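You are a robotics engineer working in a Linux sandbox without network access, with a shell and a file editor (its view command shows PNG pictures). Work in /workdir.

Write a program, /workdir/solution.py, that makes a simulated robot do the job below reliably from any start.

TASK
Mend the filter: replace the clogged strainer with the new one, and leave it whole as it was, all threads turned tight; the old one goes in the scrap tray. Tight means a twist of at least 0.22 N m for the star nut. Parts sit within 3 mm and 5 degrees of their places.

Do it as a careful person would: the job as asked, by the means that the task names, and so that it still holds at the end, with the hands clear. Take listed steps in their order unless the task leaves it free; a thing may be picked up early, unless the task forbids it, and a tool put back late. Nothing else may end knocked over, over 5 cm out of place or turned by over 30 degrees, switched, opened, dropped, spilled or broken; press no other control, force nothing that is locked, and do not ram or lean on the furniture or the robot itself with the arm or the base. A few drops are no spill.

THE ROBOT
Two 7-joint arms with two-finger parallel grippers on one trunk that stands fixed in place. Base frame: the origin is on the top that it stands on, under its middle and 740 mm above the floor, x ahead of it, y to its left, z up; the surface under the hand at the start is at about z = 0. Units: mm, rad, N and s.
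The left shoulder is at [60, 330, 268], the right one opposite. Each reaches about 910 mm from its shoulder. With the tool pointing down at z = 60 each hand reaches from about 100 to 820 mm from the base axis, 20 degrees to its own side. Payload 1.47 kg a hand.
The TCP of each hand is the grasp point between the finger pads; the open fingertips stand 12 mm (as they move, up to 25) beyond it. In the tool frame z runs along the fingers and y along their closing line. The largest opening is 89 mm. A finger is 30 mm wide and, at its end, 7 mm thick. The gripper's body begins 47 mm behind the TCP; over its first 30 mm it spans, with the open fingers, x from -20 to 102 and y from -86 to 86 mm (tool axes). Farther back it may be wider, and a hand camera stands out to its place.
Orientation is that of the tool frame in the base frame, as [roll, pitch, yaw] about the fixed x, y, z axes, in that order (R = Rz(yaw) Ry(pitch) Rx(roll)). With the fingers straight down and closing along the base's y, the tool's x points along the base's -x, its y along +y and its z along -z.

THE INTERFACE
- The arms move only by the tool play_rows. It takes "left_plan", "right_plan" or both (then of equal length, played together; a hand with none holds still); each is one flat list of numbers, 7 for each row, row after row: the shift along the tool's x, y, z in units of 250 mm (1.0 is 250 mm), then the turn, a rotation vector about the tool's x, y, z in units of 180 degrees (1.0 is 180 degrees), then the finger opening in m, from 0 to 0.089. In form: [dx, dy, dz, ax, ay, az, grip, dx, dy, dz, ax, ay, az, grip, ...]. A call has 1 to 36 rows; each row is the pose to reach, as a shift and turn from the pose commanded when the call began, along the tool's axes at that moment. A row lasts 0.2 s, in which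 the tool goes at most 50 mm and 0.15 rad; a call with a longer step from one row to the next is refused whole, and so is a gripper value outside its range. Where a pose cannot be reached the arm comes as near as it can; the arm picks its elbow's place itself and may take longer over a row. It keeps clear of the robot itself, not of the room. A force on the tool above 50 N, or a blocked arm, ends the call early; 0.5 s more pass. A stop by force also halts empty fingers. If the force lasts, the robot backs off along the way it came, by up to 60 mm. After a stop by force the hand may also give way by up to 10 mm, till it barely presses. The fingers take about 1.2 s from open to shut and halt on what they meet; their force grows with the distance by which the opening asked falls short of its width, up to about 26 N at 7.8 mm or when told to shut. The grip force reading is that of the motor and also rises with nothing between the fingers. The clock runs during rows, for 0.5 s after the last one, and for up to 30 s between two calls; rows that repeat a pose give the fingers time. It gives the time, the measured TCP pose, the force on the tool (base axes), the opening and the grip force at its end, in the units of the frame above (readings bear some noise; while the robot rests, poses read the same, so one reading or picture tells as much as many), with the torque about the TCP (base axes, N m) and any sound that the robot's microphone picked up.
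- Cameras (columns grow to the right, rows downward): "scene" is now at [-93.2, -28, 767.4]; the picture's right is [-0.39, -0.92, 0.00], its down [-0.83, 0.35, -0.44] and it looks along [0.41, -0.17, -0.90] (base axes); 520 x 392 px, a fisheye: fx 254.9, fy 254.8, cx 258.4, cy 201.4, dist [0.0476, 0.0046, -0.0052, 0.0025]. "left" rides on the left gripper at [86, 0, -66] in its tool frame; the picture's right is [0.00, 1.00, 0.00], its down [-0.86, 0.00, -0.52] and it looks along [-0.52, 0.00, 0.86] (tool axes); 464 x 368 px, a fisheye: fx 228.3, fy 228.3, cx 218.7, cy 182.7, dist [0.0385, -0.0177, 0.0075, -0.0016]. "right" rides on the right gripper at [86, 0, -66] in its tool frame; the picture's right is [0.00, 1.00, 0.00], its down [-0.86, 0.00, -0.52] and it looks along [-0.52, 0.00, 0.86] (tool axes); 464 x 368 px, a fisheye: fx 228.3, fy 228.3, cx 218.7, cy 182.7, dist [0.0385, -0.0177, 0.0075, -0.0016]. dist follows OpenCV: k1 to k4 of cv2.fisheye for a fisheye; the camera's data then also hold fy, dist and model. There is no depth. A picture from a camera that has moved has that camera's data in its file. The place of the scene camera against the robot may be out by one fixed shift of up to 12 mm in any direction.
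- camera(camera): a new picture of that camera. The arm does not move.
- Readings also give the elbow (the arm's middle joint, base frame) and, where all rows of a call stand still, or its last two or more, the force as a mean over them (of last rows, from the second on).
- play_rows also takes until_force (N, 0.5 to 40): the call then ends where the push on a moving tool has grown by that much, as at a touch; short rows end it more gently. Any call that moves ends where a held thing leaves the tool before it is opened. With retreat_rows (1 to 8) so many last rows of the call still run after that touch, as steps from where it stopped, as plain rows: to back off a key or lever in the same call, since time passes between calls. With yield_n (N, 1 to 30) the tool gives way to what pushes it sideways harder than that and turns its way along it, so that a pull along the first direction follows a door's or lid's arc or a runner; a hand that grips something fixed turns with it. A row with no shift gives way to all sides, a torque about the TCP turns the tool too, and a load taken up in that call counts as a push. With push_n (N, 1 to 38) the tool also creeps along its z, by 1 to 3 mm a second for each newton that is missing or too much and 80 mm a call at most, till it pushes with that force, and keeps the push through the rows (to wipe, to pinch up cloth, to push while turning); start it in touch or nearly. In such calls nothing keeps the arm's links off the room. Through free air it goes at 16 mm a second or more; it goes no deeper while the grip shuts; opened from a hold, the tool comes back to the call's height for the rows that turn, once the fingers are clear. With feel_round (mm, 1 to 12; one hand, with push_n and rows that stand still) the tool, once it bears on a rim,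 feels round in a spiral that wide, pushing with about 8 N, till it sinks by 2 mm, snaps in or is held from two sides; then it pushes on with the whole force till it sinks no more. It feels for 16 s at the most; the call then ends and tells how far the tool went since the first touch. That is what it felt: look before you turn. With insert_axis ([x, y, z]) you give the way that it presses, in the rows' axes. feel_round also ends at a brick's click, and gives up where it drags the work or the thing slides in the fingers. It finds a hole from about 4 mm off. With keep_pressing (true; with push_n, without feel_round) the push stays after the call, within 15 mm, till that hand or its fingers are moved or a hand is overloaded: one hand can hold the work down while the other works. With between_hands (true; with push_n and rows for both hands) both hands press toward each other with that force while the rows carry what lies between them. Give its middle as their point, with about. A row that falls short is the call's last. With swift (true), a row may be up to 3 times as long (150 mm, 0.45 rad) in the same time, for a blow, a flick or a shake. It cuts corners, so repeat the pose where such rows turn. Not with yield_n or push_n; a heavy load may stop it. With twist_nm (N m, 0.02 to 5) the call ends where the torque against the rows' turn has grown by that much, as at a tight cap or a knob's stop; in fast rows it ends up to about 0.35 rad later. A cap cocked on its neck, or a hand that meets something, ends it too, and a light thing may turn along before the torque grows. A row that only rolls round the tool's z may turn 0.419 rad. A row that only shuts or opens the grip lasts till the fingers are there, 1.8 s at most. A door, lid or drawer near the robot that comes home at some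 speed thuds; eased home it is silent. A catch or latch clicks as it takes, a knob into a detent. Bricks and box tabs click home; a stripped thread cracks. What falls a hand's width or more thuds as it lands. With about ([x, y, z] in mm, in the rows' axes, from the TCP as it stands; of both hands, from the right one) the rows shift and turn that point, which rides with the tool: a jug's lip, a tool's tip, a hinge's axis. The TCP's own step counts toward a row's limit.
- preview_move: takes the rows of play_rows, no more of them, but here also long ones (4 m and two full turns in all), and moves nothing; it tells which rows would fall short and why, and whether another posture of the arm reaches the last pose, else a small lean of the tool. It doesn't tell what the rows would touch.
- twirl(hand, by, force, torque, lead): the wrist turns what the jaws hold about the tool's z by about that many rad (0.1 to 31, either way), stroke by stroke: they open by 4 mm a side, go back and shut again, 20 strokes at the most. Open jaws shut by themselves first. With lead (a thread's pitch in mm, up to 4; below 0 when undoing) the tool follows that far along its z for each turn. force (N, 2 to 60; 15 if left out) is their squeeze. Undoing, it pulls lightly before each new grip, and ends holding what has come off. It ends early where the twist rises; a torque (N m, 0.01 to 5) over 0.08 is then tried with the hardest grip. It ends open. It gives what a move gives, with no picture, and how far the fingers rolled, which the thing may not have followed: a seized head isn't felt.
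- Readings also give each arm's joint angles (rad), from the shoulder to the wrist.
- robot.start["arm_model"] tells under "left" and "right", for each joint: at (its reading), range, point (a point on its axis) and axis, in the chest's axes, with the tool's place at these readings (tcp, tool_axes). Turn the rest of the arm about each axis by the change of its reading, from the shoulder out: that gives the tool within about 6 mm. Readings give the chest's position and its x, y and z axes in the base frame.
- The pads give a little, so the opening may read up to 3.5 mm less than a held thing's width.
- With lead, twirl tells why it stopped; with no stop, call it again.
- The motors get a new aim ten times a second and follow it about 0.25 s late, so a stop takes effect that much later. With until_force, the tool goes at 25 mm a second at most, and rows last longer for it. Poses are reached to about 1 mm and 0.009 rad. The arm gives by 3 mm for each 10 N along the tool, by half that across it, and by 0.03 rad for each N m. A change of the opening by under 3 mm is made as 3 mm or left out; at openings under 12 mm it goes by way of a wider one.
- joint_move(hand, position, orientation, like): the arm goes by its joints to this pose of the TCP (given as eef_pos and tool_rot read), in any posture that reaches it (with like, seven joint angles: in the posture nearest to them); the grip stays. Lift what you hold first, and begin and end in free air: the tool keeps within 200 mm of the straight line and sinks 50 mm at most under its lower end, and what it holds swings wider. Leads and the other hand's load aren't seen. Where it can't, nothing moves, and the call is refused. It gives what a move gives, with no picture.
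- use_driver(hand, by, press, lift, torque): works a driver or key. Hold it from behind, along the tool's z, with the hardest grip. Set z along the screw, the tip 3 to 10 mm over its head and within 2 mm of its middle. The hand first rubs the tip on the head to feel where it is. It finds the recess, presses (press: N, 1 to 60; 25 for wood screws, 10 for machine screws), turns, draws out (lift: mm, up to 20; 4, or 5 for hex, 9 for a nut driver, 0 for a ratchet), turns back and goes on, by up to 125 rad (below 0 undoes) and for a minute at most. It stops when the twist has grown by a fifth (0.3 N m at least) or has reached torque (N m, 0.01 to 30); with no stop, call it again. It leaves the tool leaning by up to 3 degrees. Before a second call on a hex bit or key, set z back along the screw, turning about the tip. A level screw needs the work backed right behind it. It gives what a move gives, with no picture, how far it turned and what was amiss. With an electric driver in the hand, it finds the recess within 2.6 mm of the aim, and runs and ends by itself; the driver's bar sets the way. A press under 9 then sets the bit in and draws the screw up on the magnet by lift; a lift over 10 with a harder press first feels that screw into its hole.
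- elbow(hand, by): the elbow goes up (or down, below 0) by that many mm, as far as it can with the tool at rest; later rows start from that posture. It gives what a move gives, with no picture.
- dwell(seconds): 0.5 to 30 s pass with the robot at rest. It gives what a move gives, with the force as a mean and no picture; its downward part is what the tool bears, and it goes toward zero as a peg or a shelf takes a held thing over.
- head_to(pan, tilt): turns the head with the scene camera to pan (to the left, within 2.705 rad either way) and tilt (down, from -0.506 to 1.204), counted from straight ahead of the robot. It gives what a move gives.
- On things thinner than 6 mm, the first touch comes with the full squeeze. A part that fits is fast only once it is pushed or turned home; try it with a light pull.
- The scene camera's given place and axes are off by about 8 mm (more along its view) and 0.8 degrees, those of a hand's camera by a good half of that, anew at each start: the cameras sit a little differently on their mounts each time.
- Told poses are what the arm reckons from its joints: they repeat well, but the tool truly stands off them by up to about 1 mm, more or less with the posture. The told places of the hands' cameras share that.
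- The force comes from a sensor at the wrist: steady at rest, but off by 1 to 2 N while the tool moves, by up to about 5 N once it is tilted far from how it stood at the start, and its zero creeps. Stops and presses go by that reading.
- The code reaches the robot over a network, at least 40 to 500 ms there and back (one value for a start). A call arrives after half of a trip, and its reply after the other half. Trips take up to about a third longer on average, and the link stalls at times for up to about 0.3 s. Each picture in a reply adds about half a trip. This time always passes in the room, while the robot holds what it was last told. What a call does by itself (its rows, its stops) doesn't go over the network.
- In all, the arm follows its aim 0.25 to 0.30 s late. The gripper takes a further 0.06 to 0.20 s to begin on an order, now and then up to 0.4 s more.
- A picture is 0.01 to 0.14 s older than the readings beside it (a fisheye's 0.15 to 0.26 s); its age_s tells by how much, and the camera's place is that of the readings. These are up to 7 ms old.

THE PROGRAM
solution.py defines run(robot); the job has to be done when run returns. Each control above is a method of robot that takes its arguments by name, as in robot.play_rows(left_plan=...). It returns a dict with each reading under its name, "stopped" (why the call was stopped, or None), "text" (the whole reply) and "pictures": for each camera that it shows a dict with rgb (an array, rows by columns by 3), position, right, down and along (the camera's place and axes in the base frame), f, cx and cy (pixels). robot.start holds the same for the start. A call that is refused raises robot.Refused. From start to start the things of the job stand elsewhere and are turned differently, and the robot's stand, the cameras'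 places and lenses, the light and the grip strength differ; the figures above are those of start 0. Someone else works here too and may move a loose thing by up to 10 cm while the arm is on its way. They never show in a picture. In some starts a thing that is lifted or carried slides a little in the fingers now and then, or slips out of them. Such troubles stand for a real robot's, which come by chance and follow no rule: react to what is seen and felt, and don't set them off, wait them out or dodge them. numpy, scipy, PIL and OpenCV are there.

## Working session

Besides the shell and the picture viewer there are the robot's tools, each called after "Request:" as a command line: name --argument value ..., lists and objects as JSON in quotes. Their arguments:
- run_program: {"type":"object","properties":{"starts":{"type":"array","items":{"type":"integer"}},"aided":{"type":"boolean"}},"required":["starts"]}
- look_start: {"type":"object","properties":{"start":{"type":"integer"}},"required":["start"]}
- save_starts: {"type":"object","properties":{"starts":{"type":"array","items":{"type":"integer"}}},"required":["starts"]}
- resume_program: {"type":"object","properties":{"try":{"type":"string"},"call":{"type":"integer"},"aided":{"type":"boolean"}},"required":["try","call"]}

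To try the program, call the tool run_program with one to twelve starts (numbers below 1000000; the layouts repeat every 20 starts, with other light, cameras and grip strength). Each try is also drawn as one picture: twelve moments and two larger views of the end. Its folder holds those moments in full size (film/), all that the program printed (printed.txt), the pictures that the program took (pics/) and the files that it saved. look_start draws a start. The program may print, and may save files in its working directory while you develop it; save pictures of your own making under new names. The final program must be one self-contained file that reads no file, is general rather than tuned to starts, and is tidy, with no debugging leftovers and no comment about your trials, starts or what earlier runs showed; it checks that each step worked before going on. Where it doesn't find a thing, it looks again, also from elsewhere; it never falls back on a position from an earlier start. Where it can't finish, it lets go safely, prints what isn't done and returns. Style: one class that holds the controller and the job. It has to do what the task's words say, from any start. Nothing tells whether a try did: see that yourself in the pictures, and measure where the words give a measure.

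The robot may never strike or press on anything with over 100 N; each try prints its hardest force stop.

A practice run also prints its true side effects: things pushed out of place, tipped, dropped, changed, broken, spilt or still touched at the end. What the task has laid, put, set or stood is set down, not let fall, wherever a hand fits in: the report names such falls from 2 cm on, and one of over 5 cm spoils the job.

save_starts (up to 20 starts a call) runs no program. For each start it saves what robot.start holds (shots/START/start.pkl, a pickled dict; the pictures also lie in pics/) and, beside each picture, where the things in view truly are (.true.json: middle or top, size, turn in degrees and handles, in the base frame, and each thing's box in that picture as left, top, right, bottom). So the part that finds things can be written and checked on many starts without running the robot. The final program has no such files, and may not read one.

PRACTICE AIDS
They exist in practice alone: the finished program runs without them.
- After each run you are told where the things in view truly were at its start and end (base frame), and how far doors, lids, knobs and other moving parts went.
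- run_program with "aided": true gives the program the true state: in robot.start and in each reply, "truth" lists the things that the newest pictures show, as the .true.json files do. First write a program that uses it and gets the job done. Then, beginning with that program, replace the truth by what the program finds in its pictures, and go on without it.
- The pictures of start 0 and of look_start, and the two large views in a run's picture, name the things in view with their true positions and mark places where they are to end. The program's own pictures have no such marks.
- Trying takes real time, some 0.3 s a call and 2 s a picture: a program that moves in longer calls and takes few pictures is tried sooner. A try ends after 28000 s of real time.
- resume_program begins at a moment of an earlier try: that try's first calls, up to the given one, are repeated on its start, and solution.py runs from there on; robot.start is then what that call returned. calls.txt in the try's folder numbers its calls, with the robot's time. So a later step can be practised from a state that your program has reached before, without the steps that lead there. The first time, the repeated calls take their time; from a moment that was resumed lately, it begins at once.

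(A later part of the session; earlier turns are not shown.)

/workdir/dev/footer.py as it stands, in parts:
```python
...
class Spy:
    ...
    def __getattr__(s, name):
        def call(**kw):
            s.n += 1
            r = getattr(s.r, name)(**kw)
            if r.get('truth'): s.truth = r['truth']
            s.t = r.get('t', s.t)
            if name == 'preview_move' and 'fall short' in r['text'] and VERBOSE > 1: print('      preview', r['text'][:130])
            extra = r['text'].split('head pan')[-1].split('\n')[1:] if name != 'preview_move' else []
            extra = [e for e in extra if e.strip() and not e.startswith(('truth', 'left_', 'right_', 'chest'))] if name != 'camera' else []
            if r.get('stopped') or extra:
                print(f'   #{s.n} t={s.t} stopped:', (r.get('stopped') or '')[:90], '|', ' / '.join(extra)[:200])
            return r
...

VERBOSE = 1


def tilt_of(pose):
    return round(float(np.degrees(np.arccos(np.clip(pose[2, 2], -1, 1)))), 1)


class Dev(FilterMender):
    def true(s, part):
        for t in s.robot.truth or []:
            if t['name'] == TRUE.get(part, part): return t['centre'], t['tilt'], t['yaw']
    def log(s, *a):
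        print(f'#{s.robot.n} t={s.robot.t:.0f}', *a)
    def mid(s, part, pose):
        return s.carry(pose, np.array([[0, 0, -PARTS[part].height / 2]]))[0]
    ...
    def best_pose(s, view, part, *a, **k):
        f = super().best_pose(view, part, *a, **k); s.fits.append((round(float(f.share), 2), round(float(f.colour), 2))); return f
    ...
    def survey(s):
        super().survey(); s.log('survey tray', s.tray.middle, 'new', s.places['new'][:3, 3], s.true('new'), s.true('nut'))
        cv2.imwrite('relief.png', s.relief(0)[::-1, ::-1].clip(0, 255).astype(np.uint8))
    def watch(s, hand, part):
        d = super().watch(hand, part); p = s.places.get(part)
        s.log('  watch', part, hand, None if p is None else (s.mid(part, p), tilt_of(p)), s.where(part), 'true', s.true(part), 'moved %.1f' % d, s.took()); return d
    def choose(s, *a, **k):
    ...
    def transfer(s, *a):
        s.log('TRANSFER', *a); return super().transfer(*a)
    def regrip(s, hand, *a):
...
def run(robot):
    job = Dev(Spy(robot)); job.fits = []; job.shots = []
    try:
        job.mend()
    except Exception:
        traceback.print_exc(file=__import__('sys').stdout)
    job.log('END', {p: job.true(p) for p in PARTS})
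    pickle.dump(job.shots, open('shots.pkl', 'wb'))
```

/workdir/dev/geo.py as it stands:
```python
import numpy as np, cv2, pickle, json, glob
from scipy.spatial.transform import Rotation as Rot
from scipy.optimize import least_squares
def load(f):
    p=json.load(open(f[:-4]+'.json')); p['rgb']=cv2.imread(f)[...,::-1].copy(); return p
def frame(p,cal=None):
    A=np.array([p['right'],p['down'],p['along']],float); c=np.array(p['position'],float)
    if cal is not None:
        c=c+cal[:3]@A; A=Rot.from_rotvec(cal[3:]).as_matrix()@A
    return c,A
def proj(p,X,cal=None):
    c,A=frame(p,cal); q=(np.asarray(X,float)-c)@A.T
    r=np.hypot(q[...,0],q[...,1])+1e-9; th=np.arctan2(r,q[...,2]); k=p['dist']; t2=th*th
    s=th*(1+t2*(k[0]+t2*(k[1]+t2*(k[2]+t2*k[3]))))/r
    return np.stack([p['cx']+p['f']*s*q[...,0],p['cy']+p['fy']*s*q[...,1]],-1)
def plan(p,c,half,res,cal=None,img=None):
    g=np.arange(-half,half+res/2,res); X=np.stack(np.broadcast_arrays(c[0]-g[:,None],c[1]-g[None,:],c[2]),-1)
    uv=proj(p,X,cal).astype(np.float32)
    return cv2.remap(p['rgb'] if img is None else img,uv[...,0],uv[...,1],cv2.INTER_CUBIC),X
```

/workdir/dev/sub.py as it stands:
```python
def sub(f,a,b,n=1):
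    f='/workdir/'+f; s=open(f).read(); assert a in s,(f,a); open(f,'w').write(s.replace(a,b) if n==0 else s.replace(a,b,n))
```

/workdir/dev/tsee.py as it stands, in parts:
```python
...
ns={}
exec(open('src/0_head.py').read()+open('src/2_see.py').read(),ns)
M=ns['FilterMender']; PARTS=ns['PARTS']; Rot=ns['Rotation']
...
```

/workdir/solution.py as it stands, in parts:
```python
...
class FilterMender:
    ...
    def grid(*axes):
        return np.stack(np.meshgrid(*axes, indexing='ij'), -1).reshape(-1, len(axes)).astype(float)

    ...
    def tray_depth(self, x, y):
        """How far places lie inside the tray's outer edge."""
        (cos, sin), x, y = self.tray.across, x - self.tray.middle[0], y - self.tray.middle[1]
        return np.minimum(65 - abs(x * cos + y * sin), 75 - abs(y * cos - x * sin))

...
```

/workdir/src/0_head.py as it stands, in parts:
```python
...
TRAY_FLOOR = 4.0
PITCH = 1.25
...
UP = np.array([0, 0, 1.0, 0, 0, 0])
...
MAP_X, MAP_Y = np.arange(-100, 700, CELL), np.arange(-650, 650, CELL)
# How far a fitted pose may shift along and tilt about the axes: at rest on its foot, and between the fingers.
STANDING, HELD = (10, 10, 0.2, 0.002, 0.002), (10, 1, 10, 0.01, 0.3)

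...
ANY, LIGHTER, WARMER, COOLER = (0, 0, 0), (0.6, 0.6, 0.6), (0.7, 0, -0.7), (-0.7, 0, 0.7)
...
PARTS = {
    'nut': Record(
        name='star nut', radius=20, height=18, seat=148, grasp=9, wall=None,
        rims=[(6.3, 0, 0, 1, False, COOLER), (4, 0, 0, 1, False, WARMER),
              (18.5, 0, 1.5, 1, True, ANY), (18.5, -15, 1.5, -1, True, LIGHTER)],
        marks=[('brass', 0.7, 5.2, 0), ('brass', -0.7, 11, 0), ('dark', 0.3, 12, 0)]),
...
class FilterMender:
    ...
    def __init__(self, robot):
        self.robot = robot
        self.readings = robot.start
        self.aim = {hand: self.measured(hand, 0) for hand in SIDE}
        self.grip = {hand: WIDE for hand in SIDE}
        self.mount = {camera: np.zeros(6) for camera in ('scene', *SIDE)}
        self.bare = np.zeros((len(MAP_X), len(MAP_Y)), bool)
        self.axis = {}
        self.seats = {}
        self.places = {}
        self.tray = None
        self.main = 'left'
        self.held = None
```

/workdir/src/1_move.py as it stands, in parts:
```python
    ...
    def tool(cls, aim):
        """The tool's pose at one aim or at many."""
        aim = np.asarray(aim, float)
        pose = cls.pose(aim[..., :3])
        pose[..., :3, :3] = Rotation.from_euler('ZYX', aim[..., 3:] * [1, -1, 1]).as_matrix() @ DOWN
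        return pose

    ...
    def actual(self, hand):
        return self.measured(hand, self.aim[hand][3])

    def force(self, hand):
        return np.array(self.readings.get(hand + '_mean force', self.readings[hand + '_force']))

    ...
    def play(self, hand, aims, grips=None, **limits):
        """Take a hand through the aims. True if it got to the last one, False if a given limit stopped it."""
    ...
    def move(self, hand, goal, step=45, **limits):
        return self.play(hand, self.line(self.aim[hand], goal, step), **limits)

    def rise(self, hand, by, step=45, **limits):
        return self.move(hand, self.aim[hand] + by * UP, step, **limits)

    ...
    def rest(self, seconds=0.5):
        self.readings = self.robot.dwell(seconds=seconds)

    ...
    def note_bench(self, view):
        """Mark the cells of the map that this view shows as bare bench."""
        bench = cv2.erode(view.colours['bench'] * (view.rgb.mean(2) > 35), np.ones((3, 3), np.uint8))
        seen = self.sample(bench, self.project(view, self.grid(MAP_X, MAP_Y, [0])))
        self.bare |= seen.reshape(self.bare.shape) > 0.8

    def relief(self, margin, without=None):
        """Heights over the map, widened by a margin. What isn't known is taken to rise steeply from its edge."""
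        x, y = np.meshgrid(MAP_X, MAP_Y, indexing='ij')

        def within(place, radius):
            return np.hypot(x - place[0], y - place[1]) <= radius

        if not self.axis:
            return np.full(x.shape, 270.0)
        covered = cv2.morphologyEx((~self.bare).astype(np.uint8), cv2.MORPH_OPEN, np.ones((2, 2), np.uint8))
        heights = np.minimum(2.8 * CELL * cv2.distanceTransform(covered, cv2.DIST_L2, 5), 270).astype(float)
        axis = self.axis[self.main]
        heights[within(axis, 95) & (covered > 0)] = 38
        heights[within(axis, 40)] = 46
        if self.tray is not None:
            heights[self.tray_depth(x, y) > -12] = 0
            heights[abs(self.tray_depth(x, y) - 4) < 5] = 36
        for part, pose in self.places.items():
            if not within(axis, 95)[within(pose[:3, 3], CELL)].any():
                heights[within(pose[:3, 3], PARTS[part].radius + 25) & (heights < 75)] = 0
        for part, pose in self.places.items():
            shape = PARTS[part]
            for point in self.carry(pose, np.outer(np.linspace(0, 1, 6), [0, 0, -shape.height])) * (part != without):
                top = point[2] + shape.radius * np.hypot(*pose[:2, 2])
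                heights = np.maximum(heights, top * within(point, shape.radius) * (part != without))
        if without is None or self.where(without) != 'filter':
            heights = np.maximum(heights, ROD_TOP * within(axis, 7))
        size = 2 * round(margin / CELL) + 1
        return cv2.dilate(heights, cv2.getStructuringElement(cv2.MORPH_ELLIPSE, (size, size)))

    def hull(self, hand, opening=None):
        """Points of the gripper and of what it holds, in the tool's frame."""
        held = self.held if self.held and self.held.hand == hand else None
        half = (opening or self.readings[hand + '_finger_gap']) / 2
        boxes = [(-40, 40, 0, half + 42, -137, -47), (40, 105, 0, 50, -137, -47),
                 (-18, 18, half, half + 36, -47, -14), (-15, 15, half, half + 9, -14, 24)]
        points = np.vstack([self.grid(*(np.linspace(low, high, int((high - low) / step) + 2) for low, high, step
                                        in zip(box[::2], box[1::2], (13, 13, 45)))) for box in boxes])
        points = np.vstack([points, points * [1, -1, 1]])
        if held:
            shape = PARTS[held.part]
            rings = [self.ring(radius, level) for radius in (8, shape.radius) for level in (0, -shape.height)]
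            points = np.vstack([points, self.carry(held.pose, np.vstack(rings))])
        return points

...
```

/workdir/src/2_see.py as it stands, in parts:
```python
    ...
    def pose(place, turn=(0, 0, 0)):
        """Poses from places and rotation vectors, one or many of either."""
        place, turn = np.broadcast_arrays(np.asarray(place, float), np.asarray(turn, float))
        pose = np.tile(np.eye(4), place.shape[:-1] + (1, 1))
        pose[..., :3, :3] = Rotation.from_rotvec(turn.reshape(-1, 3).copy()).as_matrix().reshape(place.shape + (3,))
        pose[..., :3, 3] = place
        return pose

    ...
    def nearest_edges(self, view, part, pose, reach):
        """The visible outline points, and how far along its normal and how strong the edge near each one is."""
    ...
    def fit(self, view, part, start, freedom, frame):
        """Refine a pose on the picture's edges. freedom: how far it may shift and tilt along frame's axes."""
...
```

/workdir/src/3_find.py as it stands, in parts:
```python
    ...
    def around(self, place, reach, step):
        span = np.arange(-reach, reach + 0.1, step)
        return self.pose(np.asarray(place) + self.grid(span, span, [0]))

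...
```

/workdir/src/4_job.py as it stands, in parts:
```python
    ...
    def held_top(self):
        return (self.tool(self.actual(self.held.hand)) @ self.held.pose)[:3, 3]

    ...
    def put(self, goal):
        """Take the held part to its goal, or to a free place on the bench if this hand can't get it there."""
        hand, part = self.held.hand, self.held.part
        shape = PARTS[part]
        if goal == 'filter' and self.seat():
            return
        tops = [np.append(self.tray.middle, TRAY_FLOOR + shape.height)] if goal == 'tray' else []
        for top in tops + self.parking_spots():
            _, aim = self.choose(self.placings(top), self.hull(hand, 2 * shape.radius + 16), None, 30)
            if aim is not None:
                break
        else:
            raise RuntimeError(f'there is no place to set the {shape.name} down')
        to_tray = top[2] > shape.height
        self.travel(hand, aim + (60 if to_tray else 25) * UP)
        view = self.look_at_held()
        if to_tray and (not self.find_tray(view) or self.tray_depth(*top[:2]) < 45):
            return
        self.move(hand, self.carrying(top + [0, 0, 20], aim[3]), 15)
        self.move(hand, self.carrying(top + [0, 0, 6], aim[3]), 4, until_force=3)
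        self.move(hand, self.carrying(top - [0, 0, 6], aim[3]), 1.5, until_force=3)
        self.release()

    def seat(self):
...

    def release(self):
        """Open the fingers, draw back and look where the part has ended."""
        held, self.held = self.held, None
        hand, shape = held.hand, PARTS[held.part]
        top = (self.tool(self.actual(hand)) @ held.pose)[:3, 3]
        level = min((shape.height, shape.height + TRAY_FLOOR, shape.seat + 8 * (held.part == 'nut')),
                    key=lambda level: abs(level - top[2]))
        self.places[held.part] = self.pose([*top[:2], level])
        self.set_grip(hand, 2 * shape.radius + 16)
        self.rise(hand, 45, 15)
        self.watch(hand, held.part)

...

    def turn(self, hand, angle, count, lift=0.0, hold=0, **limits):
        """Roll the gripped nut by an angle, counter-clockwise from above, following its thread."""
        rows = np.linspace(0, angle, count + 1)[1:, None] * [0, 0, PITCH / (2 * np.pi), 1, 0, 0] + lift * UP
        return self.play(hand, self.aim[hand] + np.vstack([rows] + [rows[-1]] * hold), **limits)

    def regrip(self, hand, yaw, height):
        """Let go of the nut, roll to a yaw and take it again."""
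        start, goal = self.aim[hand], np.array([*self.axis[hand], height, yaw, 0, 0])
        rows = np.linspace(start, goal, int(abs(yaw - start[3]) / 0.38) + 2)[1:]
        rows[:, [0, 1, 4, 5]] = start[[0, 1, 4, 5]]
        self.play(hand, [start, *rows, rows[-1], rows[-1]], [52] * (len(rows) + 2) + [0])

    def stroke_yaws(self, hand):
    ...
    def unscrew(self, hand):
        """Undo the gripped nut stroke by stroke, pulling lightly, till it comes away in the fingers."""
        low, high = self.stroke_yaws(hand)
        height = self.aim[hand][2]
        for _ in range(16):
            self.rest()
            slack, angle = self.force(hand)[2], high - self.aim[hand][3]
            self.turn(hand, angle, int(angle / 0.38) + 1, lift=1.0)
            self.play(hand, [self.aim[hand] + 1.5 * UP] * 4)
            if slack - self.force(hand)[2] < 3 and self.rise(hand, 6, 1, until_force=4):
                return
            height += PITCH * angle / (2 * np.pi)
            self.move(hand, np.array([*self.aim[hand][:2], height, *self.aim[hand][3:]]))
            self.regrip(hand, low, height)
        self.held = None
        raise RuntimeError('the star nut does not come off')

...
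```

View /workdir/my/z.png

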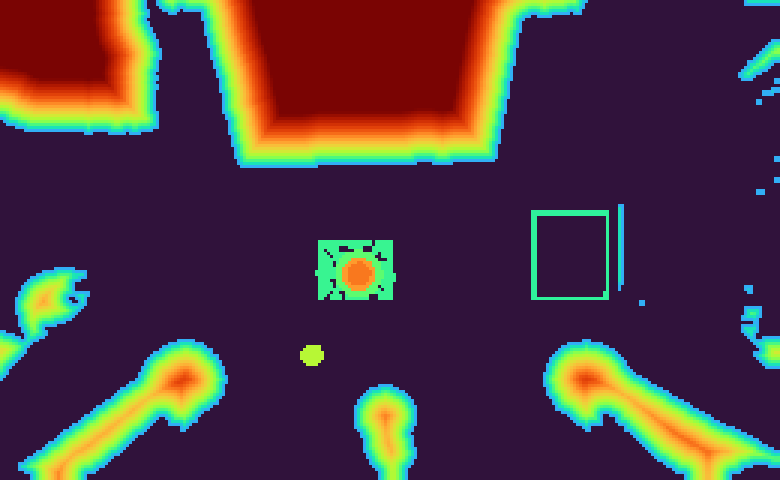

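```bash
cd /workdir; python3 - <<'E'
import sys; sys.path.insert(0,'dev')
from sub import sub
sub('src/0_head.py',"self.bare = np.zeros((len(MAP_X), len(MAP_Y)), bool)","self.bare = np.zeros((len(MAP_X), len(MAP_Y), 2), bool)")
sub('src/1_move.py',"self.grid(MAP_X, MAP_Y, [0])","self.grid(MAP_X, MAP_Y, [0, 22])")
sub('src/1_move.py','''Mark the cells of the map that this view shows as bare bench."""''','''Mark the cells of the map, on the bench and a little above it, that this view shows to be empty."""''')
sub('src/1_move.py',"""        covered = cv2.morphologyEx((~self.bare).astype(np.uint8), cv2.MORPH_OPEN, np.ones((2, 2), np.uint8))
""","""        covered = cv2.medianBlur((~self.bare.all(2)).astype(np.uint8), 3)
""")
sub('src/1_move.py',"for level in (0, -shape.height)]","for level in (0, 2 - shape.height)]")
sub('src/1_move.py',"self.tray_depth(x, y) > -12","self.tray_depth(x, y) > -25")
sub('src/4_job.py','''        rows = np.linspace(0, angle, count + 1)[1:, None] * [0, 0, PITCH / (2 * np.pi), 1, 0, 0] + lift * UP
        return self.play(hand, self.aim[hand] + np.vstack([rows] + [rows[-1]] * hold), **limits)
''','''        rows = np.linspace(0, angle, count + 1)[1:, None] * [0, 0, PITCH / (2 * np.pi), 1, 0, 0] + lift * UP
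        return self.play(hand, self.aim[hand] + np.vstack([rows] + [rows[-1] + tug * UP] * 4 * (tug > 0)), **limits)
''')
sub('src/4_job.py',"lift=0.0, hold=0,","lift=0.0, tug=0.0,")
sub('src/4_job.py','''        start, goal = self.aim[hand], np.array([*self.axis[hand], height, yaw, 0, 0])
        rows = np.linspace(start, goal, int(abs(yaw - start[3]) / 0.38) + 2)[1:]
        rows[:, [0, 1, 4, 5]] = start[[0, 1, 4, 5]]
        self.play(hand, [start, *rows, rows[-1], rows[-1]], [52] * (len(rows) + 2) + [0])
''','''        start, goal = self.aim[hand].copy(), self.aim[hand].copy()
        start[2], goal[2:4] = height, (height, yaw)
        rows = np.linspace(start, goal, int(abs(yaw - start[3]) / 0.4) + 2)
        grips = [self.grip[hand]] + [50] * (len(rows) + 1) + [0] * 3
        self.play(hand, [start, *rows] + [goal] * 4, grips)
''')
sub('src/4_job.py','''            self.rest()
            slack, angle = self.force(hand)[2], high - self.aim[hand][3]
            self.turn(hand, angle, int(angle / 0.38) + 1, lift=1.0)
            self.play(hand, [self.aim[hand] + 1.5 * UP] * 4)
            if slack - self.force(hand)[2] < 3 and self.rise(hand, 6, 1, until_force=4):
                return
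            height += PITCH * angle / (2 * np.pi)
            self.move(hand, np.array([*self.aim[hand][:2], height, *self.aim[hand][3:]]))
''','''            angle = high - self.aim[hand][3]
            self.turn(hand, angle, int(angle / 0.4) + 1, lift=1.0, tug=1.5)
            if slack - self.force(hand)[2] < 3 and self.rise(hand, 6, 1, until_force=4):
                return
            height += PITCH * angle / (2 * np.pi)
''')
sub('src/4_job.py','''        height = self.aim[hand][2]
        for _ in range(16):''','''        height, slack = self.aim[hand][2], self.force(hand)[2]
        for _ in range(16):''')
sub('dev/footer.py',"""        s.log('TRANSFER', *a); return super().transfer(*a)""","""        s.stage += 1
        if s.stage < s.skip: return
        s.log('TRANSFER', *a); s.snap(); return super().transfer(*a)
    def snap(s):
        pickle.dump({k: v for k, v in vars(s).items() if k not in ('robot', 'shots', 'fits', 'readings', 'skip')}, open(f'state_{s.robot.n}.pkl', 'wb'))
    def tighten(s):
        s.stage += 1; s.log('TIGHTEN'); s.snap(); return super().tighten()""")
sub('dev/footer.py',"""        super().survey();""","""        if s.skip: return
        super().survey();""")
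sub('dev/footer.py',"""job.shots = []
""","""job.shots = []; job.stage = job.skip = 0
    if STATE:
        vars(job).update(pickle.loads(__import__('zlib').decompress(__import__('base64').b64decode(STATE)))); job.skip, job.stage = job.stage, 0
""")
sub('dev/footer.py',"VERBOSE = 1\n","VERBOSE = 1\nSTATE = ''\n")
sub('dev/footer.py',"""            if r.get('stopped') or extra:
                print(f'   #{s.n} t={s.t} stopped:', (r.get('stopped') or '')[:90], '|', ' / '.join(extra)[:200])""","""            extra = [e for e in extra if e != r.get('stopped')]
            why = (r.get('stopped') or '')
            usual = 'as much as was asked' in why
            if extra or (why and (VERBOSE > 1 or not usual)):
                print(f'   #{s.n} t={s.t} stopped:', why[:50 if usual else 200], '|', ' / '.join(extra)[:200])""")
E
cat > dev/build.sh <<'E'
#!/bin/bash
# dev/build.sh [final|N] [state.pkl]: join the sources into solution.py, with the development footer unless "final"
cd /workdir
cat src/[0-9]_*.py > solution.py
if [ "$1" != final ]; then python3 - "${1:-1}" "$2" >> solution.py <<'P'
import sys,zlib,base64
s=open('dev/footer.py').read().replace('VERBOSE = 1\n',f'VERBOSE = {sys.argv[1]}\n')
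if sys.argv[2]: s=s.replace("STATE = ''","STATE = %r"%base64.b64encode(zlib.compress(open(sys.argv[2],'rb').read())).decode())
print(s,end='')
P
fi
python3 -m py_compile solution.py && wc -l solution.py
E
dev/build.sh 2
```

```text
1031 solution.py
```

Request:
run_program --starts '[0,1]' --aided true

```text
start 0: the program ran to its end; ended at 510 s after 396 calls; force stops 0; side effects: none; picture: runs/016_start0/film.png
truly, at the start (base frame, mm): strainer middle [101.0, 130.0, 36.0], turned -90.0 degrees; filter dome middle [240.0, 50.0, 85.0], turned -90.0 degrees; star nut middle [240.0, 50.0, 139.0], turned -90.0 degrees; clogged strainer middle [240.0, 50.0, 76.0], turned -90.0 degrees; scrap top [270.0, -310.0, 4.0], turned -90.0 degrees; leaflet middle [512.0, 32.0, 133.0], turned -89.0 degrees; scrap tray middle [270.0, -310.0, 18.0], turned -90.0 degrees
truly, at the end (base frame, mm): strainer middle [101.0, 130.0, 36.0], turned -90.0 degrees; filter dome middle [240.0, 50.0, 85.0], turned -90.0 degrees; star nut middle [324.0, -89.0, 9.0], turned 170.0 degrees; clogged strainer middle [240.0, 50.0, 76.0], turned -90.0 degrees; scrap top [270.0, -310.0, 4.0], turned -90.0 degrees; leaflet middle [512.0, 32.0, 133.0], turned -89.0 degrees; scrap tray middle [270.0, -310.0, 18.0], turned -90.0 degrees
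gap 39.2 25.7 F [-0.25  0.23  0.41] [(0.75, 1.0), (0.92, 1.0)]
#358 t=469     bias [ 1.86 -0.12 -1.91  0.17 -1.12 -0.  ]
#360 t=471   choose left [320.32 -89.63  26.7    0.     0.     0.  ]
#363 t=473   held nut [ 0.43 -0.87  8.08] [-0.45  0.15] mid [320.1  -90.74  34.12] true ([324.0, -90.0, 30.0], 0, 171.0) gap 39.2 26.0 F [-0.44  0.35 -0.05] [(0.88, 1.0)]
   #366 t=477.0 stopped: stopped in row 4 (left hand): the force on the too | 
#370 t=481   watch nut left (array([321.45, -90.43,  12.96]), 0.0) None true ([324.0, -90.0, 9.0], 0, 171.0) moved 0.9 [(0.88, 0.92)]
#371 t=481   choose left [321.45 -90.43  30.96   0.     0.     0.  ]
#374 t=484   watch nut left (array([321.96, -90.37,  12.94]), 0.0) None true ([324.0, -90.0, 9.0], 0, 171.0) moved 0.5 [(0.95, 0.89)]
#377 t=490   watch nut left (array([321.09, -89.89,  12.87]), 0.0) None true ([324.0, -90.0, 9.0], 0, 171.0) moved 1.0 [(0.81, 0.98)]
#380 t=493   watch nut left (array([320.8 , -89.92,  12.78]), 0.0) None true ([324.0, -90.0, 9.0], 0, 171.0) moved 0.3 [(0.81, 0.99)]
#384 t=498   hold nut [ 0.58 -0.77  9.09] [ 0.06 -0.09] mid [320.59 -90.38  12.71] true ([324.0, -90.0, 9.0], 0, 170.0) gap 39.2 25.5 F [-0.32  0.2   0.53] [(0.76, 1.0), (0.92, 1.0)]
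#384 t=498     bias [ 1.85 -0.15 -1.99  0.08 -1.22  0.  ]
#386 t=499   choose left [320.59 -89.23  27.09   0.    -0.     0.  ]
#389 t=501   held nut [ 0.98 -0.79  8.68] [-0.49 -0.18] mid [319.71 -90.29  33.83] true ([323.0, -90.0, 30.0], 0, 170.0) gap 39.2 25.2 F [-0.4   0.37 -0.23] [(0.9, 1.0)]
   #392 t=505.6 stopped: stopped in row 4 (left hand): the force on the too | 
#396 t=509   watch nut left (array([321.73, -90.07,  12.95]), 0.0) None true ([324.0, -89.0, 9.0], 0, 170.0) moved 1.0 [(0.84, 0.95)]
Traceback (most recent call last):
  File "solution.py", line 1027, in run
    job.mend()
    ~~~~~~~~^^
  File "solution.py", line 917, in mend
    self.transfer('nut', 'bench', self.main)
    ~~~~~~~~~~~~~^^^^^^^^^^^^^^^^^^^^^^^^^^^
  File "solution.py", line 1006, in transfer
    s.log('TRANSFER', *a); s.snap(); return super().transfer(*a)
                                            ~~~~~~~~~~~~~~~~^^^^
  File "solution.py", line 808, in transfer
    raise RuntimeError(f'the {PARTS[part].name} would not go to the {goal}')
RuntimeError: the star nut would not go to the bench
#396 t=509 END {'nut': ([324.0, -89.0, 9.0], 0, 170.0), 'dome': ([240.0, 50.0, 85.0], 0, -90.0), 'new': ([101.0, 130.0, 36.0], 0, -90.0), 'old': ([240.0, 50.0, 76.0], 0, -90.0)}

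start 1: the program ran to its end; ended at 563 s after 397 calls; force stops 0; side effects: none; picture: runs/016_start1/film.png
truly, at the start (base frame, mm): strainer middle [233.0, 225.0, 36.0], turned 27.0 degrees; filter dome middle [290.0, 100.0, 85.0], turned -90.0 degrees; star nut middle [290.0, 100.0, 139.0], turned -90.0 degrees; clogged strainer middle [290.0, 100.0, 76.0], turned -90.0 degrees; scrap top [320.0, -260.0, 4.0], turned -90.0 degrees; leaflet middle [485.0, 185.0, 133.0], turned -94.0 degrees; scrap tray middle [320.0, -260.0, 18.0], turned -90.0 degrees
truly, at the end (base frame, mm): strainer middle [233.0, 225.0, 36.0], turned 27.0 degrees; filter dome middle [290.0, 100.0, 85.0], turned -90.0 degrees; star nut middle [183.0, -9.0, 9.0], turned 168.0 degrees; clogged strainer middle [290.0, 100.0, 76.0], turned -90.0 degrees; scrap top [320.0, -260.0, 4.0], turned -90.0 degrees; scrap tray middle [320.0, -260.0, 18.0], turned -90.0 degrees; leaflet middle [485.0, 185.0, 133.0], turned -94.0 degrees
, 0, 169.0) gap 39.3 27.7 F [0.29 0.29 0.35] [(0.51, 0.99), (0.86, 1.0)]
#359 t=516     bias [ 2.69 -0.64 -2.71  0.05 -1.34  0.  ]
#361 t=519   choose left [179.8  -10.42  27.02   0.     0.     0.  ]
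#364 t=521   held nut [-0.86  0.18  9.14] [ 0.24 -0.12] mid [181.06 -10.64  34.26] true ([184.0, -10.0, 31.0], 0, 169.0) gap 39.3 28.1 F [ 0.01  0.24 -0.08] [(0.89, 1.0)]
   #367 t=526.1 stopped: stopped in row 4 (left hand): the force on the too | 
#371 t=530   watch nut left (array([180.82,  -9.28,  12.95]), 0.0) None true ([183.0, -9.0, 9.0], 0, 169.0) moved 1.1 [(0.7, 0.98)]
#372 t=530   choose left [180.82  -9.28  30.95   0.     0.     0.  ]
#375 t=534   watch nut left (array([181.29,  -9.59,  12.92]), 0.0) None true ([183.0, -9.0, 9.0], 0, 169.0) moved 0.6 [(0.79, 0.91)]
#378 t=540   watch nut left (array([180.2 ,  -9.41,  12.84]), 0.0) None true ([183.0, -9.0, 9.0], 0, 169.0) moved 1.1 [(0.6, 0.95)]
#381 t=544   watch nut left (array([179.31,  -9.53,  12.72]), 0.0) None true ([183.0, -9.0, 9.0], 0, 169.0) moved 0.9 [(0.61, 0.99)]
#385 t=549   hold nut [-1.12  0.43  9.03] [-0.27  0.22] mid [179.75  -9.04  12.67] true ([183.0, -8.0, 9.0], 0, 168.0) gap 38.7 28.0 F [0.07 0.22 0.57] [(0.55, 0.99), (0.78, 1.0)]
#385 t=549     bias [ 2.8  -0.35 -3.1   0.17 -0.6  -0.  ]
#387 t=551   choose left [178.84 -10.43  27.03   0.     0.     0.  ]
#390 t=554   held nut [-0.98  0.32  8.88] [-0.37  0.33] mid [179.59  -9.97  34.03] true ([182.0, -9.0, 30.0], 0, 168.0) gap 38.7 27.8 F [ 0.03  0.16 -0.1 ] [(0.89, 1.0)]
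   #393 t=558.2 stopped: stopped in row 4 (left hand): the force on the too | 
#397 t=562   watch nut left (array([180.59,  -9.99,  12.95]), 0.0) None true ([183.0, -9.0, 9.0], 0, 168.0) moved 0.7 [(0.63, 0.95)]
Traceback (most recent call last):
  File "solution.py", line 1027, in run
    job.mend()
    ~~~~~~~~^^
  File "solution.py", line 917, in mend
    self.transfer('nut', 'bench', self.main)
    ~~~~~~~~~~~~~^^^^^^^^^^^^^^^^^^^^^^^^^^^
  File "solution.py", line 1006, in transfer
    s.log('TRANSFER', *a); s.snap(); return super().transfer(*a)
                                            ~~~~~~~~~~~~~~~~^^^^
  File "solution.py", line 808, in transfer
    raise RuntimeError(f'the {PARTS[part].name} would not go to the {goal}')
RuntimeError: the star nut would not go to the bench
#397 t=562 END {'nut': ([183.0, -9.0, 9.0], 0, 168.0), 'dome': ([290.0, 100.0, 85.0], 0, -90.0), 'new': ([233.0, 225.0, 36.0], 0, 27.0), 'old': ([290.0, 100.0, 76.0], 0, -90.0)}
```

```bash
cd /workdir; for r in 016_start0 016_start1; do cut -c1-215 runs/$r/printed.txt | grep -v regrip | head -19; echo; done; grep regrip runs/016_start1/printed.txt | cut -c1-150 | head -3
```

```text
#33 t=35 calibrate left from [240.  48. 148.] 7 mount [  2.31  -0.81 -11.21  -3.7   -4.62  -7.41] axis [240.71  49.36] [(0.81, 0.88), (0.85, 0.92), (0.91, 0.99), (0.81, 0.93), (0.94, 0.83), (0.73, 0.92), (0.82, 0.93
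#62 t=69 calibrate right from [240.71  49.36 148.  ] 7 mount [-4.29 -2.04  9.49  5.63 -5.09  9.73] axis [240.31  50.36] [(0.75, 0.9), (0.77, 0.93), (0.82, 0.98), (0.75, 0.89), (0.73, 0.41), (0.7, 0.91), (0.76, 0.98)
#62 t=69 survey tray [ 271. -304.] new [106. 127.  72.] ([101.0, 130.0, 36.0], 0, -90.0) ([240.0, 50.0, 139.0], 0, -90.0)
#62 t=69 TRANSFER nut bench left
#64 t=75   choose left [240.71  49.36 157.     0.     0.     0.  ]
#67 t=79   watch nut left (array([240.71,  49.  , 139.01]), 0.0) filter true ([240.0, 50.0, 139.0], 0, -90.0) moved 0.4 [(0.86, 0.93)]
#70 t=84   watch nut left (array([240.72,  49.4 , 139.03]), 0.0) filter true ([240.0, 50.0, 139.0], 0, -90.0) moved 0.4 [(0.81, 0.94)]
#73 t=87   watch nut left (array([240.98,  49.42, 139.06]), 0.0) filter true ([240.0, 50.0, 139.0], 0, -90.0) moved 0.3 [(0.71, 0.99)]
#77 t=92   hold nut [ 0.32 -0.2   8.47] [0.   0.21] mid [240.88  49.43 139.03] true ([240.0, 50.0, 139.0], 0, -90.0) gap 40.0 26.0 F [-0.48  0.26  1.13] [(0.76, 0.99), (0.79, 0.99)]
#77 t=92     bias [ 1.76  0.08 -1.66 -0.04  1.51  0.01]
#97 t=178   unscrewed ([243.0, 50.0, 155.0], 0, 44.0)
#99 t=179   choose left [320.32 -89.8   26.47   0.    -0.     0.  ]
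#103 t=188   held nut [ 4.47 -0.44  5.28] [-3.21  0.16] mid [316.26 -89.89  37.13] true ([320.0, -89.0, 34.0], 0, 175.0) gap 39.5 26.3 F [-0.21 -0.06 -0.39] [(0.92, 1.0)]
   #106 t=192.1 stopped: stopped in row 4 (left hand): the force on the too | 
#110 t=196   watch nut left (array([321.61, -90.5 ,  12.95]), 0.0) None true ([324.0, -90.0, 9.0], 0, 174.0) moved 1.1 [(0.89, 0.94)]
#111 t=196   choose left [321.61 -90.5   30.95   0.     0.     0.  ]
#114 t=200   watch nut left (array([322.8 , -90.51,  12.93]), 0.0) None true ([324.0, -90.0, 9.0], 0, 174.0) moved 1.2 [(0.89, 0.9)]
#117 t=205   watch nut left (array([321.45, -90.42,  12.86]), 0.0) None true ([324.0, -90.0, 9.0], 0, 174.0) moved 1.4 [(0.81, 0.99)]
#120 t=208   watch nut left (array([321.32, -90.26,  12.76]), 0.0) None true ([324.0, -90.0, 9.0], 0, 174.0) moved 0.2 [(0.86, 1.0)]

#33 t=40 calibrate left from [284. 104. 148.] 7 mount [ 0.76 -0.61  5.2   1.24 -4.88  8.83] axis [291.34  99.9 ] [(0.68, 0.92), (0.77, 0.98), (0.86, 0.98), (0.72, 0.99), (0.9, 0.74), (0.66, 0.92), (0.76, 0.95)]
#62 t=77 calibrate right from [291.34  99.9  148.  ] 7 mount [ 2.42  3.09 -0.66 -3.08  3.84  3.39] axis [290.21 100.69] [(0.89, 0.86), (0.87, 0.97), (0.9, 0.98), (0.79, 0.95), (0.86, 0.88), (0.81, 0.84), (0.87, 0.95
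#62 t=77 survey tray [ 328. -250.] new [238. 220.  72.] ([233.0, 225.0, 36.0], 0, 27.0) ([290.0, 100.0, 139.0], 0, -90.0)
#62 t=77 TRANSFER nut bench left
#64 t=83   choose left [291.34  99.9  157.     0.     0.     0.  ]
#67 t=87   watch nut left (array([291.15, 100.18, 139.01]), 0.0) filter true ([290.0, 100.0, 139.0], 0, -90.0) moved 0.3 [(0.68, 0.93)]
#70 t=93   watch nut left (array([291.23, 100.28, 139.02]), 0.0) filter true ([290.0, 100.0, 139.0], 0, -90.0) moved 0.1 [(0.68, 0.96)]
#73 t=97   watch nut left (array([291.19, 100.44, 139.04]), 0.0) filter true ([290.0, 100.0, 139.0], 0, -90.0) moved 0.2 [(0.74, 1.0)]
#77 t=102   hold nut [0.12 0.86 8.89] [-0.24 -0.36] mid [291.52 100.5  139.01] true ([290.0, 100.0, 139.0], 0, -90.0) gap 39.9 27.7 F [ 0.55 -4.75  0.37] [(0.77, 1.0), (0.76, 1.0)]
#77 t=102     bias [ 0.98 -0.05 -0.82 -0.11  0.45 -0.  ]
   #91 t=162.9 stopped: stopped in row 2 (left hand): the force on the too | 
#98 t=193   unscrewed ([291.0, 102.0, 155.0], 0, 43.0)
#100 t=194   choose left [180.08 -10.86  26.89   0.     0.     0.  ]
#104 t=203   held nut [3.25 0.66 6.69] [-1.71 -0.4 ] mid [177.45 -10.4   36.6 ] true ([179.0, -10.0, 34.0], 0, 174.0) gap 39.6 28.0 F [ 0.09 -0.15 -0.04] [(0.87, 1.0)]
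   #107 t=208.4 stopped: stopped in row 5 (left hand): the force on the too | 
#111 t=213   watch nut left (array([180.79,  -9.81,  12.94]), 0.0) None true ([183.0, -10.0, 9.0], 0, 174.0) moved 0.5 [(0.63, 0.95)]
#112 t=213   choose left [180.79  -9.81  30.94   0.     0.     0.  ]
#115 t=217   watch nut left (array([181.74, -10.19,  12.91]), 0.0) None true ([183.0, -10.0, 9.0], 0, 174.0) moved 1.0 [(0.79, 0.9)]
#118 t=222   watch nut left (array([180.54,  -9.6 ,  12.84]), 0.0) None true ([183.0, -10.0, 9.0], 0, 174.0) moved 1.3 [(0.73, 0.96)]

#78 t=106     regrip [290.5   98.8  157.9    4.     0.01   0.  ] [ -0.26 -12.02  -3.22] [-0.09, 0.13, -0.03] ([290.0, 100.0, 140.0], 0, 139.0)
#80 t=116     regrip [290.7  99.  158.7   4.    0.    0. ] [ 0.02 -5.94 -3.96] [0.08, 0.17, 0.03] ([290.0, 100.0, 141.0], 0, 9.0)
#82 t=125     regrip [290.5   98.6  159.7    4.01   0.01   0.  ] [-3.12 -7.95 -5.01] [-0.08, 0.14, -0.02] ([290.0, 100.0, 141.0], 0, -121.0)
```

```bash
cd /workdir; cat > dev/data.py <<'E'
import sys,glob,pickle,json,numpy as np,cv2,importlib.util,types
sys.path.insert(0,'/workdir/dev')
from geo import load
ns={}
exec(''.join(open(f).read() for f in sorted(glob.glob('/workdir/src/[0-9]_*.py'))),ns)
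S=types.SimpleNamespace(**ns); M=S.FilterMender; PARTS=S.PARTS
np.set_printoptions(precision=2,suppress=True,linewidth=200)
TRUE={'nut':'star nut','dome':'filter dome','new':'strainer','old':'clogged strainer'}
m=M.__new__(M)
def shots(run):
    d=glob.glob(f'/workdir/runs/{run}')[0]
    sh=pickle.load(open(d+'/shots.pkl','rb')); fs=[f for f in sorted(glob.glob(d+'/pics/*.png'),key=lambda f:int(f.split('/')[-1].split('_')[0])) if not f.split('/')[-1].startswith('000')]
    fs=fs[len(fs)-len(sh):]
    last={s['camera']:s['mount'] for s in sh}
    for s,f in zip(sh,fs):
        s['file']=f; s['mount']=last[s['camera']]; s['true']={p:t for p in TRUE for t in s['truth'] or [] if t['name']==TRUE[p]}
    return sh
def view(s):
    m.mount={s['camera']:s['mount']}; m.axis=s['axis']; m.main='left'; m.places=dict(s['places']); m.tray=s['tray'] and S.Record(**s['tray'])
    return m.view(load(s['file']),s['camera'])
def draw(v,part,pose,Sc=3,half=75,label=''):
    pts,px,n,off,w=m.nearest_edges(v,part,pose,2.5)
    c=(px.min(0)+px.max(0))/2; x0,y0=np.clip(c-half,-190,400).astype(int)
    im=cv2.copyMakeBorder(np.ascontiguousarray(v.picture['rgb'][...,::-1]),200,300,200,300,0)[y0+200:y0+200+2*half,x0+200:x0+200+2*half]
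    im=cv2.resize((255*(im/255.)**0.75).astype(np.uint8),None,fx=Sc,fy=Sc,interpolation=cv2.INTER_CUBIC)
    for p,o,ww in zip(px,off,w):
        q=((p-[x0,y0]+0.5)*Sc-0.5)*16
        cv2.circle(im,(int(q[0]),int(q[1])),16,(0,255,0) if abs(o)<1 and ww>0.5 else (0,0,255),-1,cv2.LINE_AA,4)
    im=im[::-1,::-1].copy(); cv2.putText(im,label,(3,14),0,0.45,(0,255,255),1); return im
def sheet(ims,out='/workdir/my/z.png',cols=4):
    ims=list(ims)
    while len(ims)%cols: ims.append(ims[0]*0)
    cv2.imwrite(out,np.vstack([np.hstack(ims[r:r+cols]) for r in range(0,len(ims),cols)]))
E
cat > dev/t3.py <<'E'
from data import *
ims=[]
for run in ('016_start0','016_start1'):
    for s in shots(run):
        if s['n'] in (73,77,103,104,120,121,124,125) and 'nut' in s['true']:
            v=view(s); c=np.array(s['true']['nut']['centre'])+[0,0,9]
            b=m.best_pose(v,'nut',m.around(c,4,.5),S.STANDING); f,sh=m.fit(v,'nut',b.pose,(10,10,10,.3,.3),np.eye(3))
            print(run,s['n'],c,b.pose[:3,3],round(b.share,2),'free',f[:3,3]-b.pose[:3,3],np.degrees(f[:2,2]),round(sh,2))
            ims.append(draw(v,'nut',b.pose,5,45,f"{run} {s['n']}"))
sheet(ims[:8])
E
python3 dev/t3.py
```

```text
016_start0 73 [240.  50. 148.] [241.03  49.42 148.03] 0.71 free [-2.9   0.01  2.64] [ 1.56 -0.67] 0.79
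016_start0 77 [240.  50. 148.] [240.95  49.43 147.97] 0.77 free [ 1.4  -0.06 -1.32] [-1.18  0.43] 0.78
016_start0 103 [320. -89.  43.] [319.91 -89.89  43.04] 0.86 free [-1.44 -0.06  1.45] [1.58 0.23] 0.93
016_start0 120 [324. -90.  18.] [324.98 -90.26  18.08] 0.84 free [-2.23 -0.05  2.2 ] [ 1.22 -0.12] 0.97
016_start0 124 [324. -90.  18.] [324.77 -90.4   18.02] 0.85 free [-2.12 -0.08  2.15] [ 1.49 -0.45] 0.89
016_start1 73 [290. 100. 148.] [291.23 100.46 148.02] 0.74 free [-1.1  -0.04  0.93] [0.95 0.8 ] 0.76
016_start1 77 [290. 100. 148.] [291.55 100.51 147.97] 0.77 free [ 0.84  0.05 -0.68] [-0.24  0.6 ] 0.76
016_start1 104 [179. -10.  43.] [180.41 -10.24  43.08] 0.68 free [-1.78 -0.12  1.71] [1.02 0.14] 0.87
016_start1 121 [183. -10.  18.] [183.49 -10.24  18.06] 0.76 free [-1.34 -0.1   1.22] [ 0.77 -0.43] 0.84
016_start1 125 [183.  -9.  18.] [183.81  -9.13  18.03] 0.72 free [-1.88  0.09  1.78] [1.75 0.26] 0.83
```

View /workdir/my/z.png

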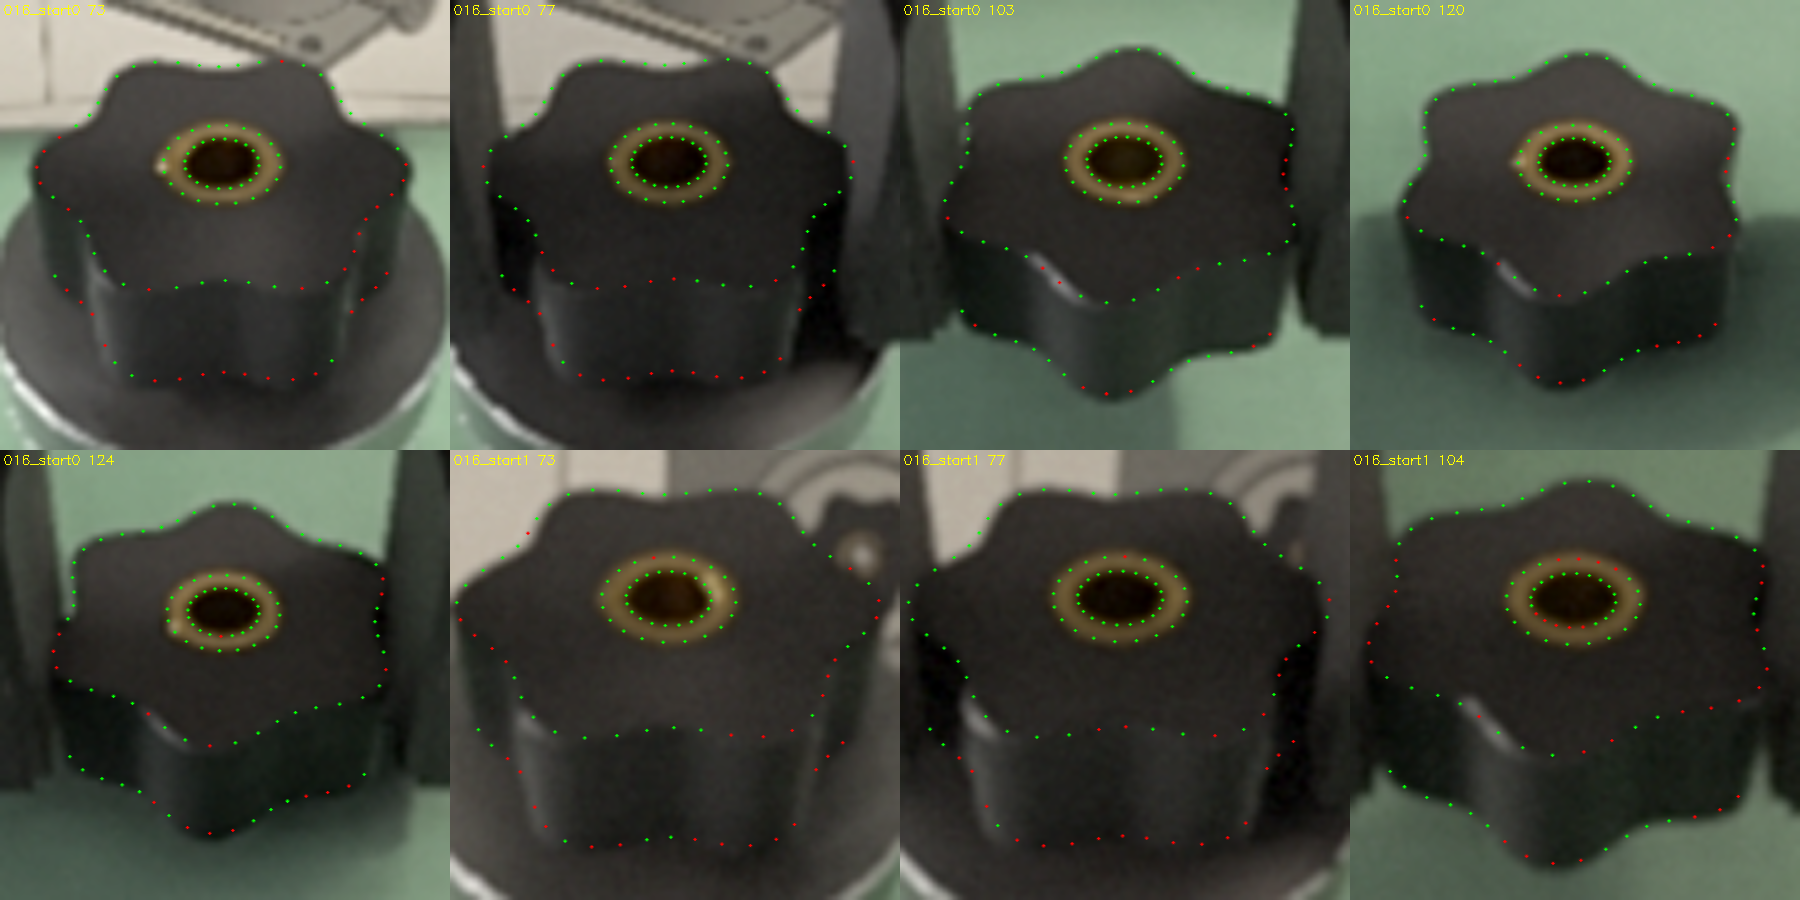

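```bash
cd /workdir; python3 - <<'E'
import sys; sys.path.insert(0,'dev')
from sub import sub
sub('src/0_head.py',"(18.5, -15, 1.5, -1, True, LIGHTER)","(18.5, -16.5, 1.5, -1, True, LIGHTER)")
sub('src/0_head.py',"(10, 1, 10, 0.01, 0.3)","(0.15, 1, 10, 0.01, 0.3)")
sub('src/4_job.py','''    def release(self):
        """Open the fingers, draw back and look where the part has ended."""
        held, self.held = self.held, None
        hand, shape = held.hand, PARTS[held.part]
        top = (self.tool(self.actual(hand)) @ held.pose)[:3, 3]
        level = min((shape.height, shape.height + TRAY_FLOOR, shape.seat + 8 * (held.part == 'nut')),
                    key=lambda level: abs(level - top[2]))
        self.places[held.part] = self.pose([*top[:2], level])
''','''    def release(self, level):
        """Let go of the part, whose top is at this level, draw back and look where it has ended."""
        self.places[self.held.part] = self.pose([*self.held_top()[:2], level])
        held, self.held = self.held, None
        hand, shape = held.hand, PARTS[held.part]
''')
sub('src/4_job.py',"""1.5, until_force=3)
        self.release()""","""1.5, until_force=3)
        self.release(top[2])""")
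sub('src/4_job.py',"""                self.release()
                return True""","""                self.release(home)
                return True""")
sub('src/4_job.py','''        start[2], goal[2:4] = height, (height, yaw)
''','''        start[:3] = goal[:3] = *(start + 0.4 * (self.actual(hand) - start))[:2], height
        goal[3] = yaw
''')
sub('src/4_job.py','''        start, goal = self.aim[hand].copy(), self.aim[hand].copy()
''','''        start, goal = self.aim[hand].copy(), self.aim[hand].copy()
''')
sub('src/4_job.py','''"""Let go of the nut, roll to a yaw and take it again."""''','''"""Let go of the nut, roll to a yaw and take it again, nearer to where the rod has been pulling the hand."""''')
sub('dev/footer.py',"VERBOSE = 1\n","""VERBOSE = 1
say = print
def print(*a, **k):
    with open('log.txt', 'a') as f: say(*a, file=f)
""")
sub('dev/footer.py',"traceback.print_exc(file=__import__('sys').stdout)","print(traceback.format_exc()); say(traceback.format_exc()[-200:])")
sub('dev/footer.py',"s.log('  watch', part, hand, None if p is None else (s.mid(part, p), tilt_of(p)),","s.log('  watch', part, hand[0], *([None] if p is None else (s.mid(part, p), tilt_of(p))),")
sub('dev/footer.py',"return t['centre'], t['tilt'], t['yaw']","return '(%d %d %d t%d y%d)' % (*t['centre'], t['tilt'], t['yaw'])")
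E
dev/build.sh 2
```

```text
1032 solution.py
```

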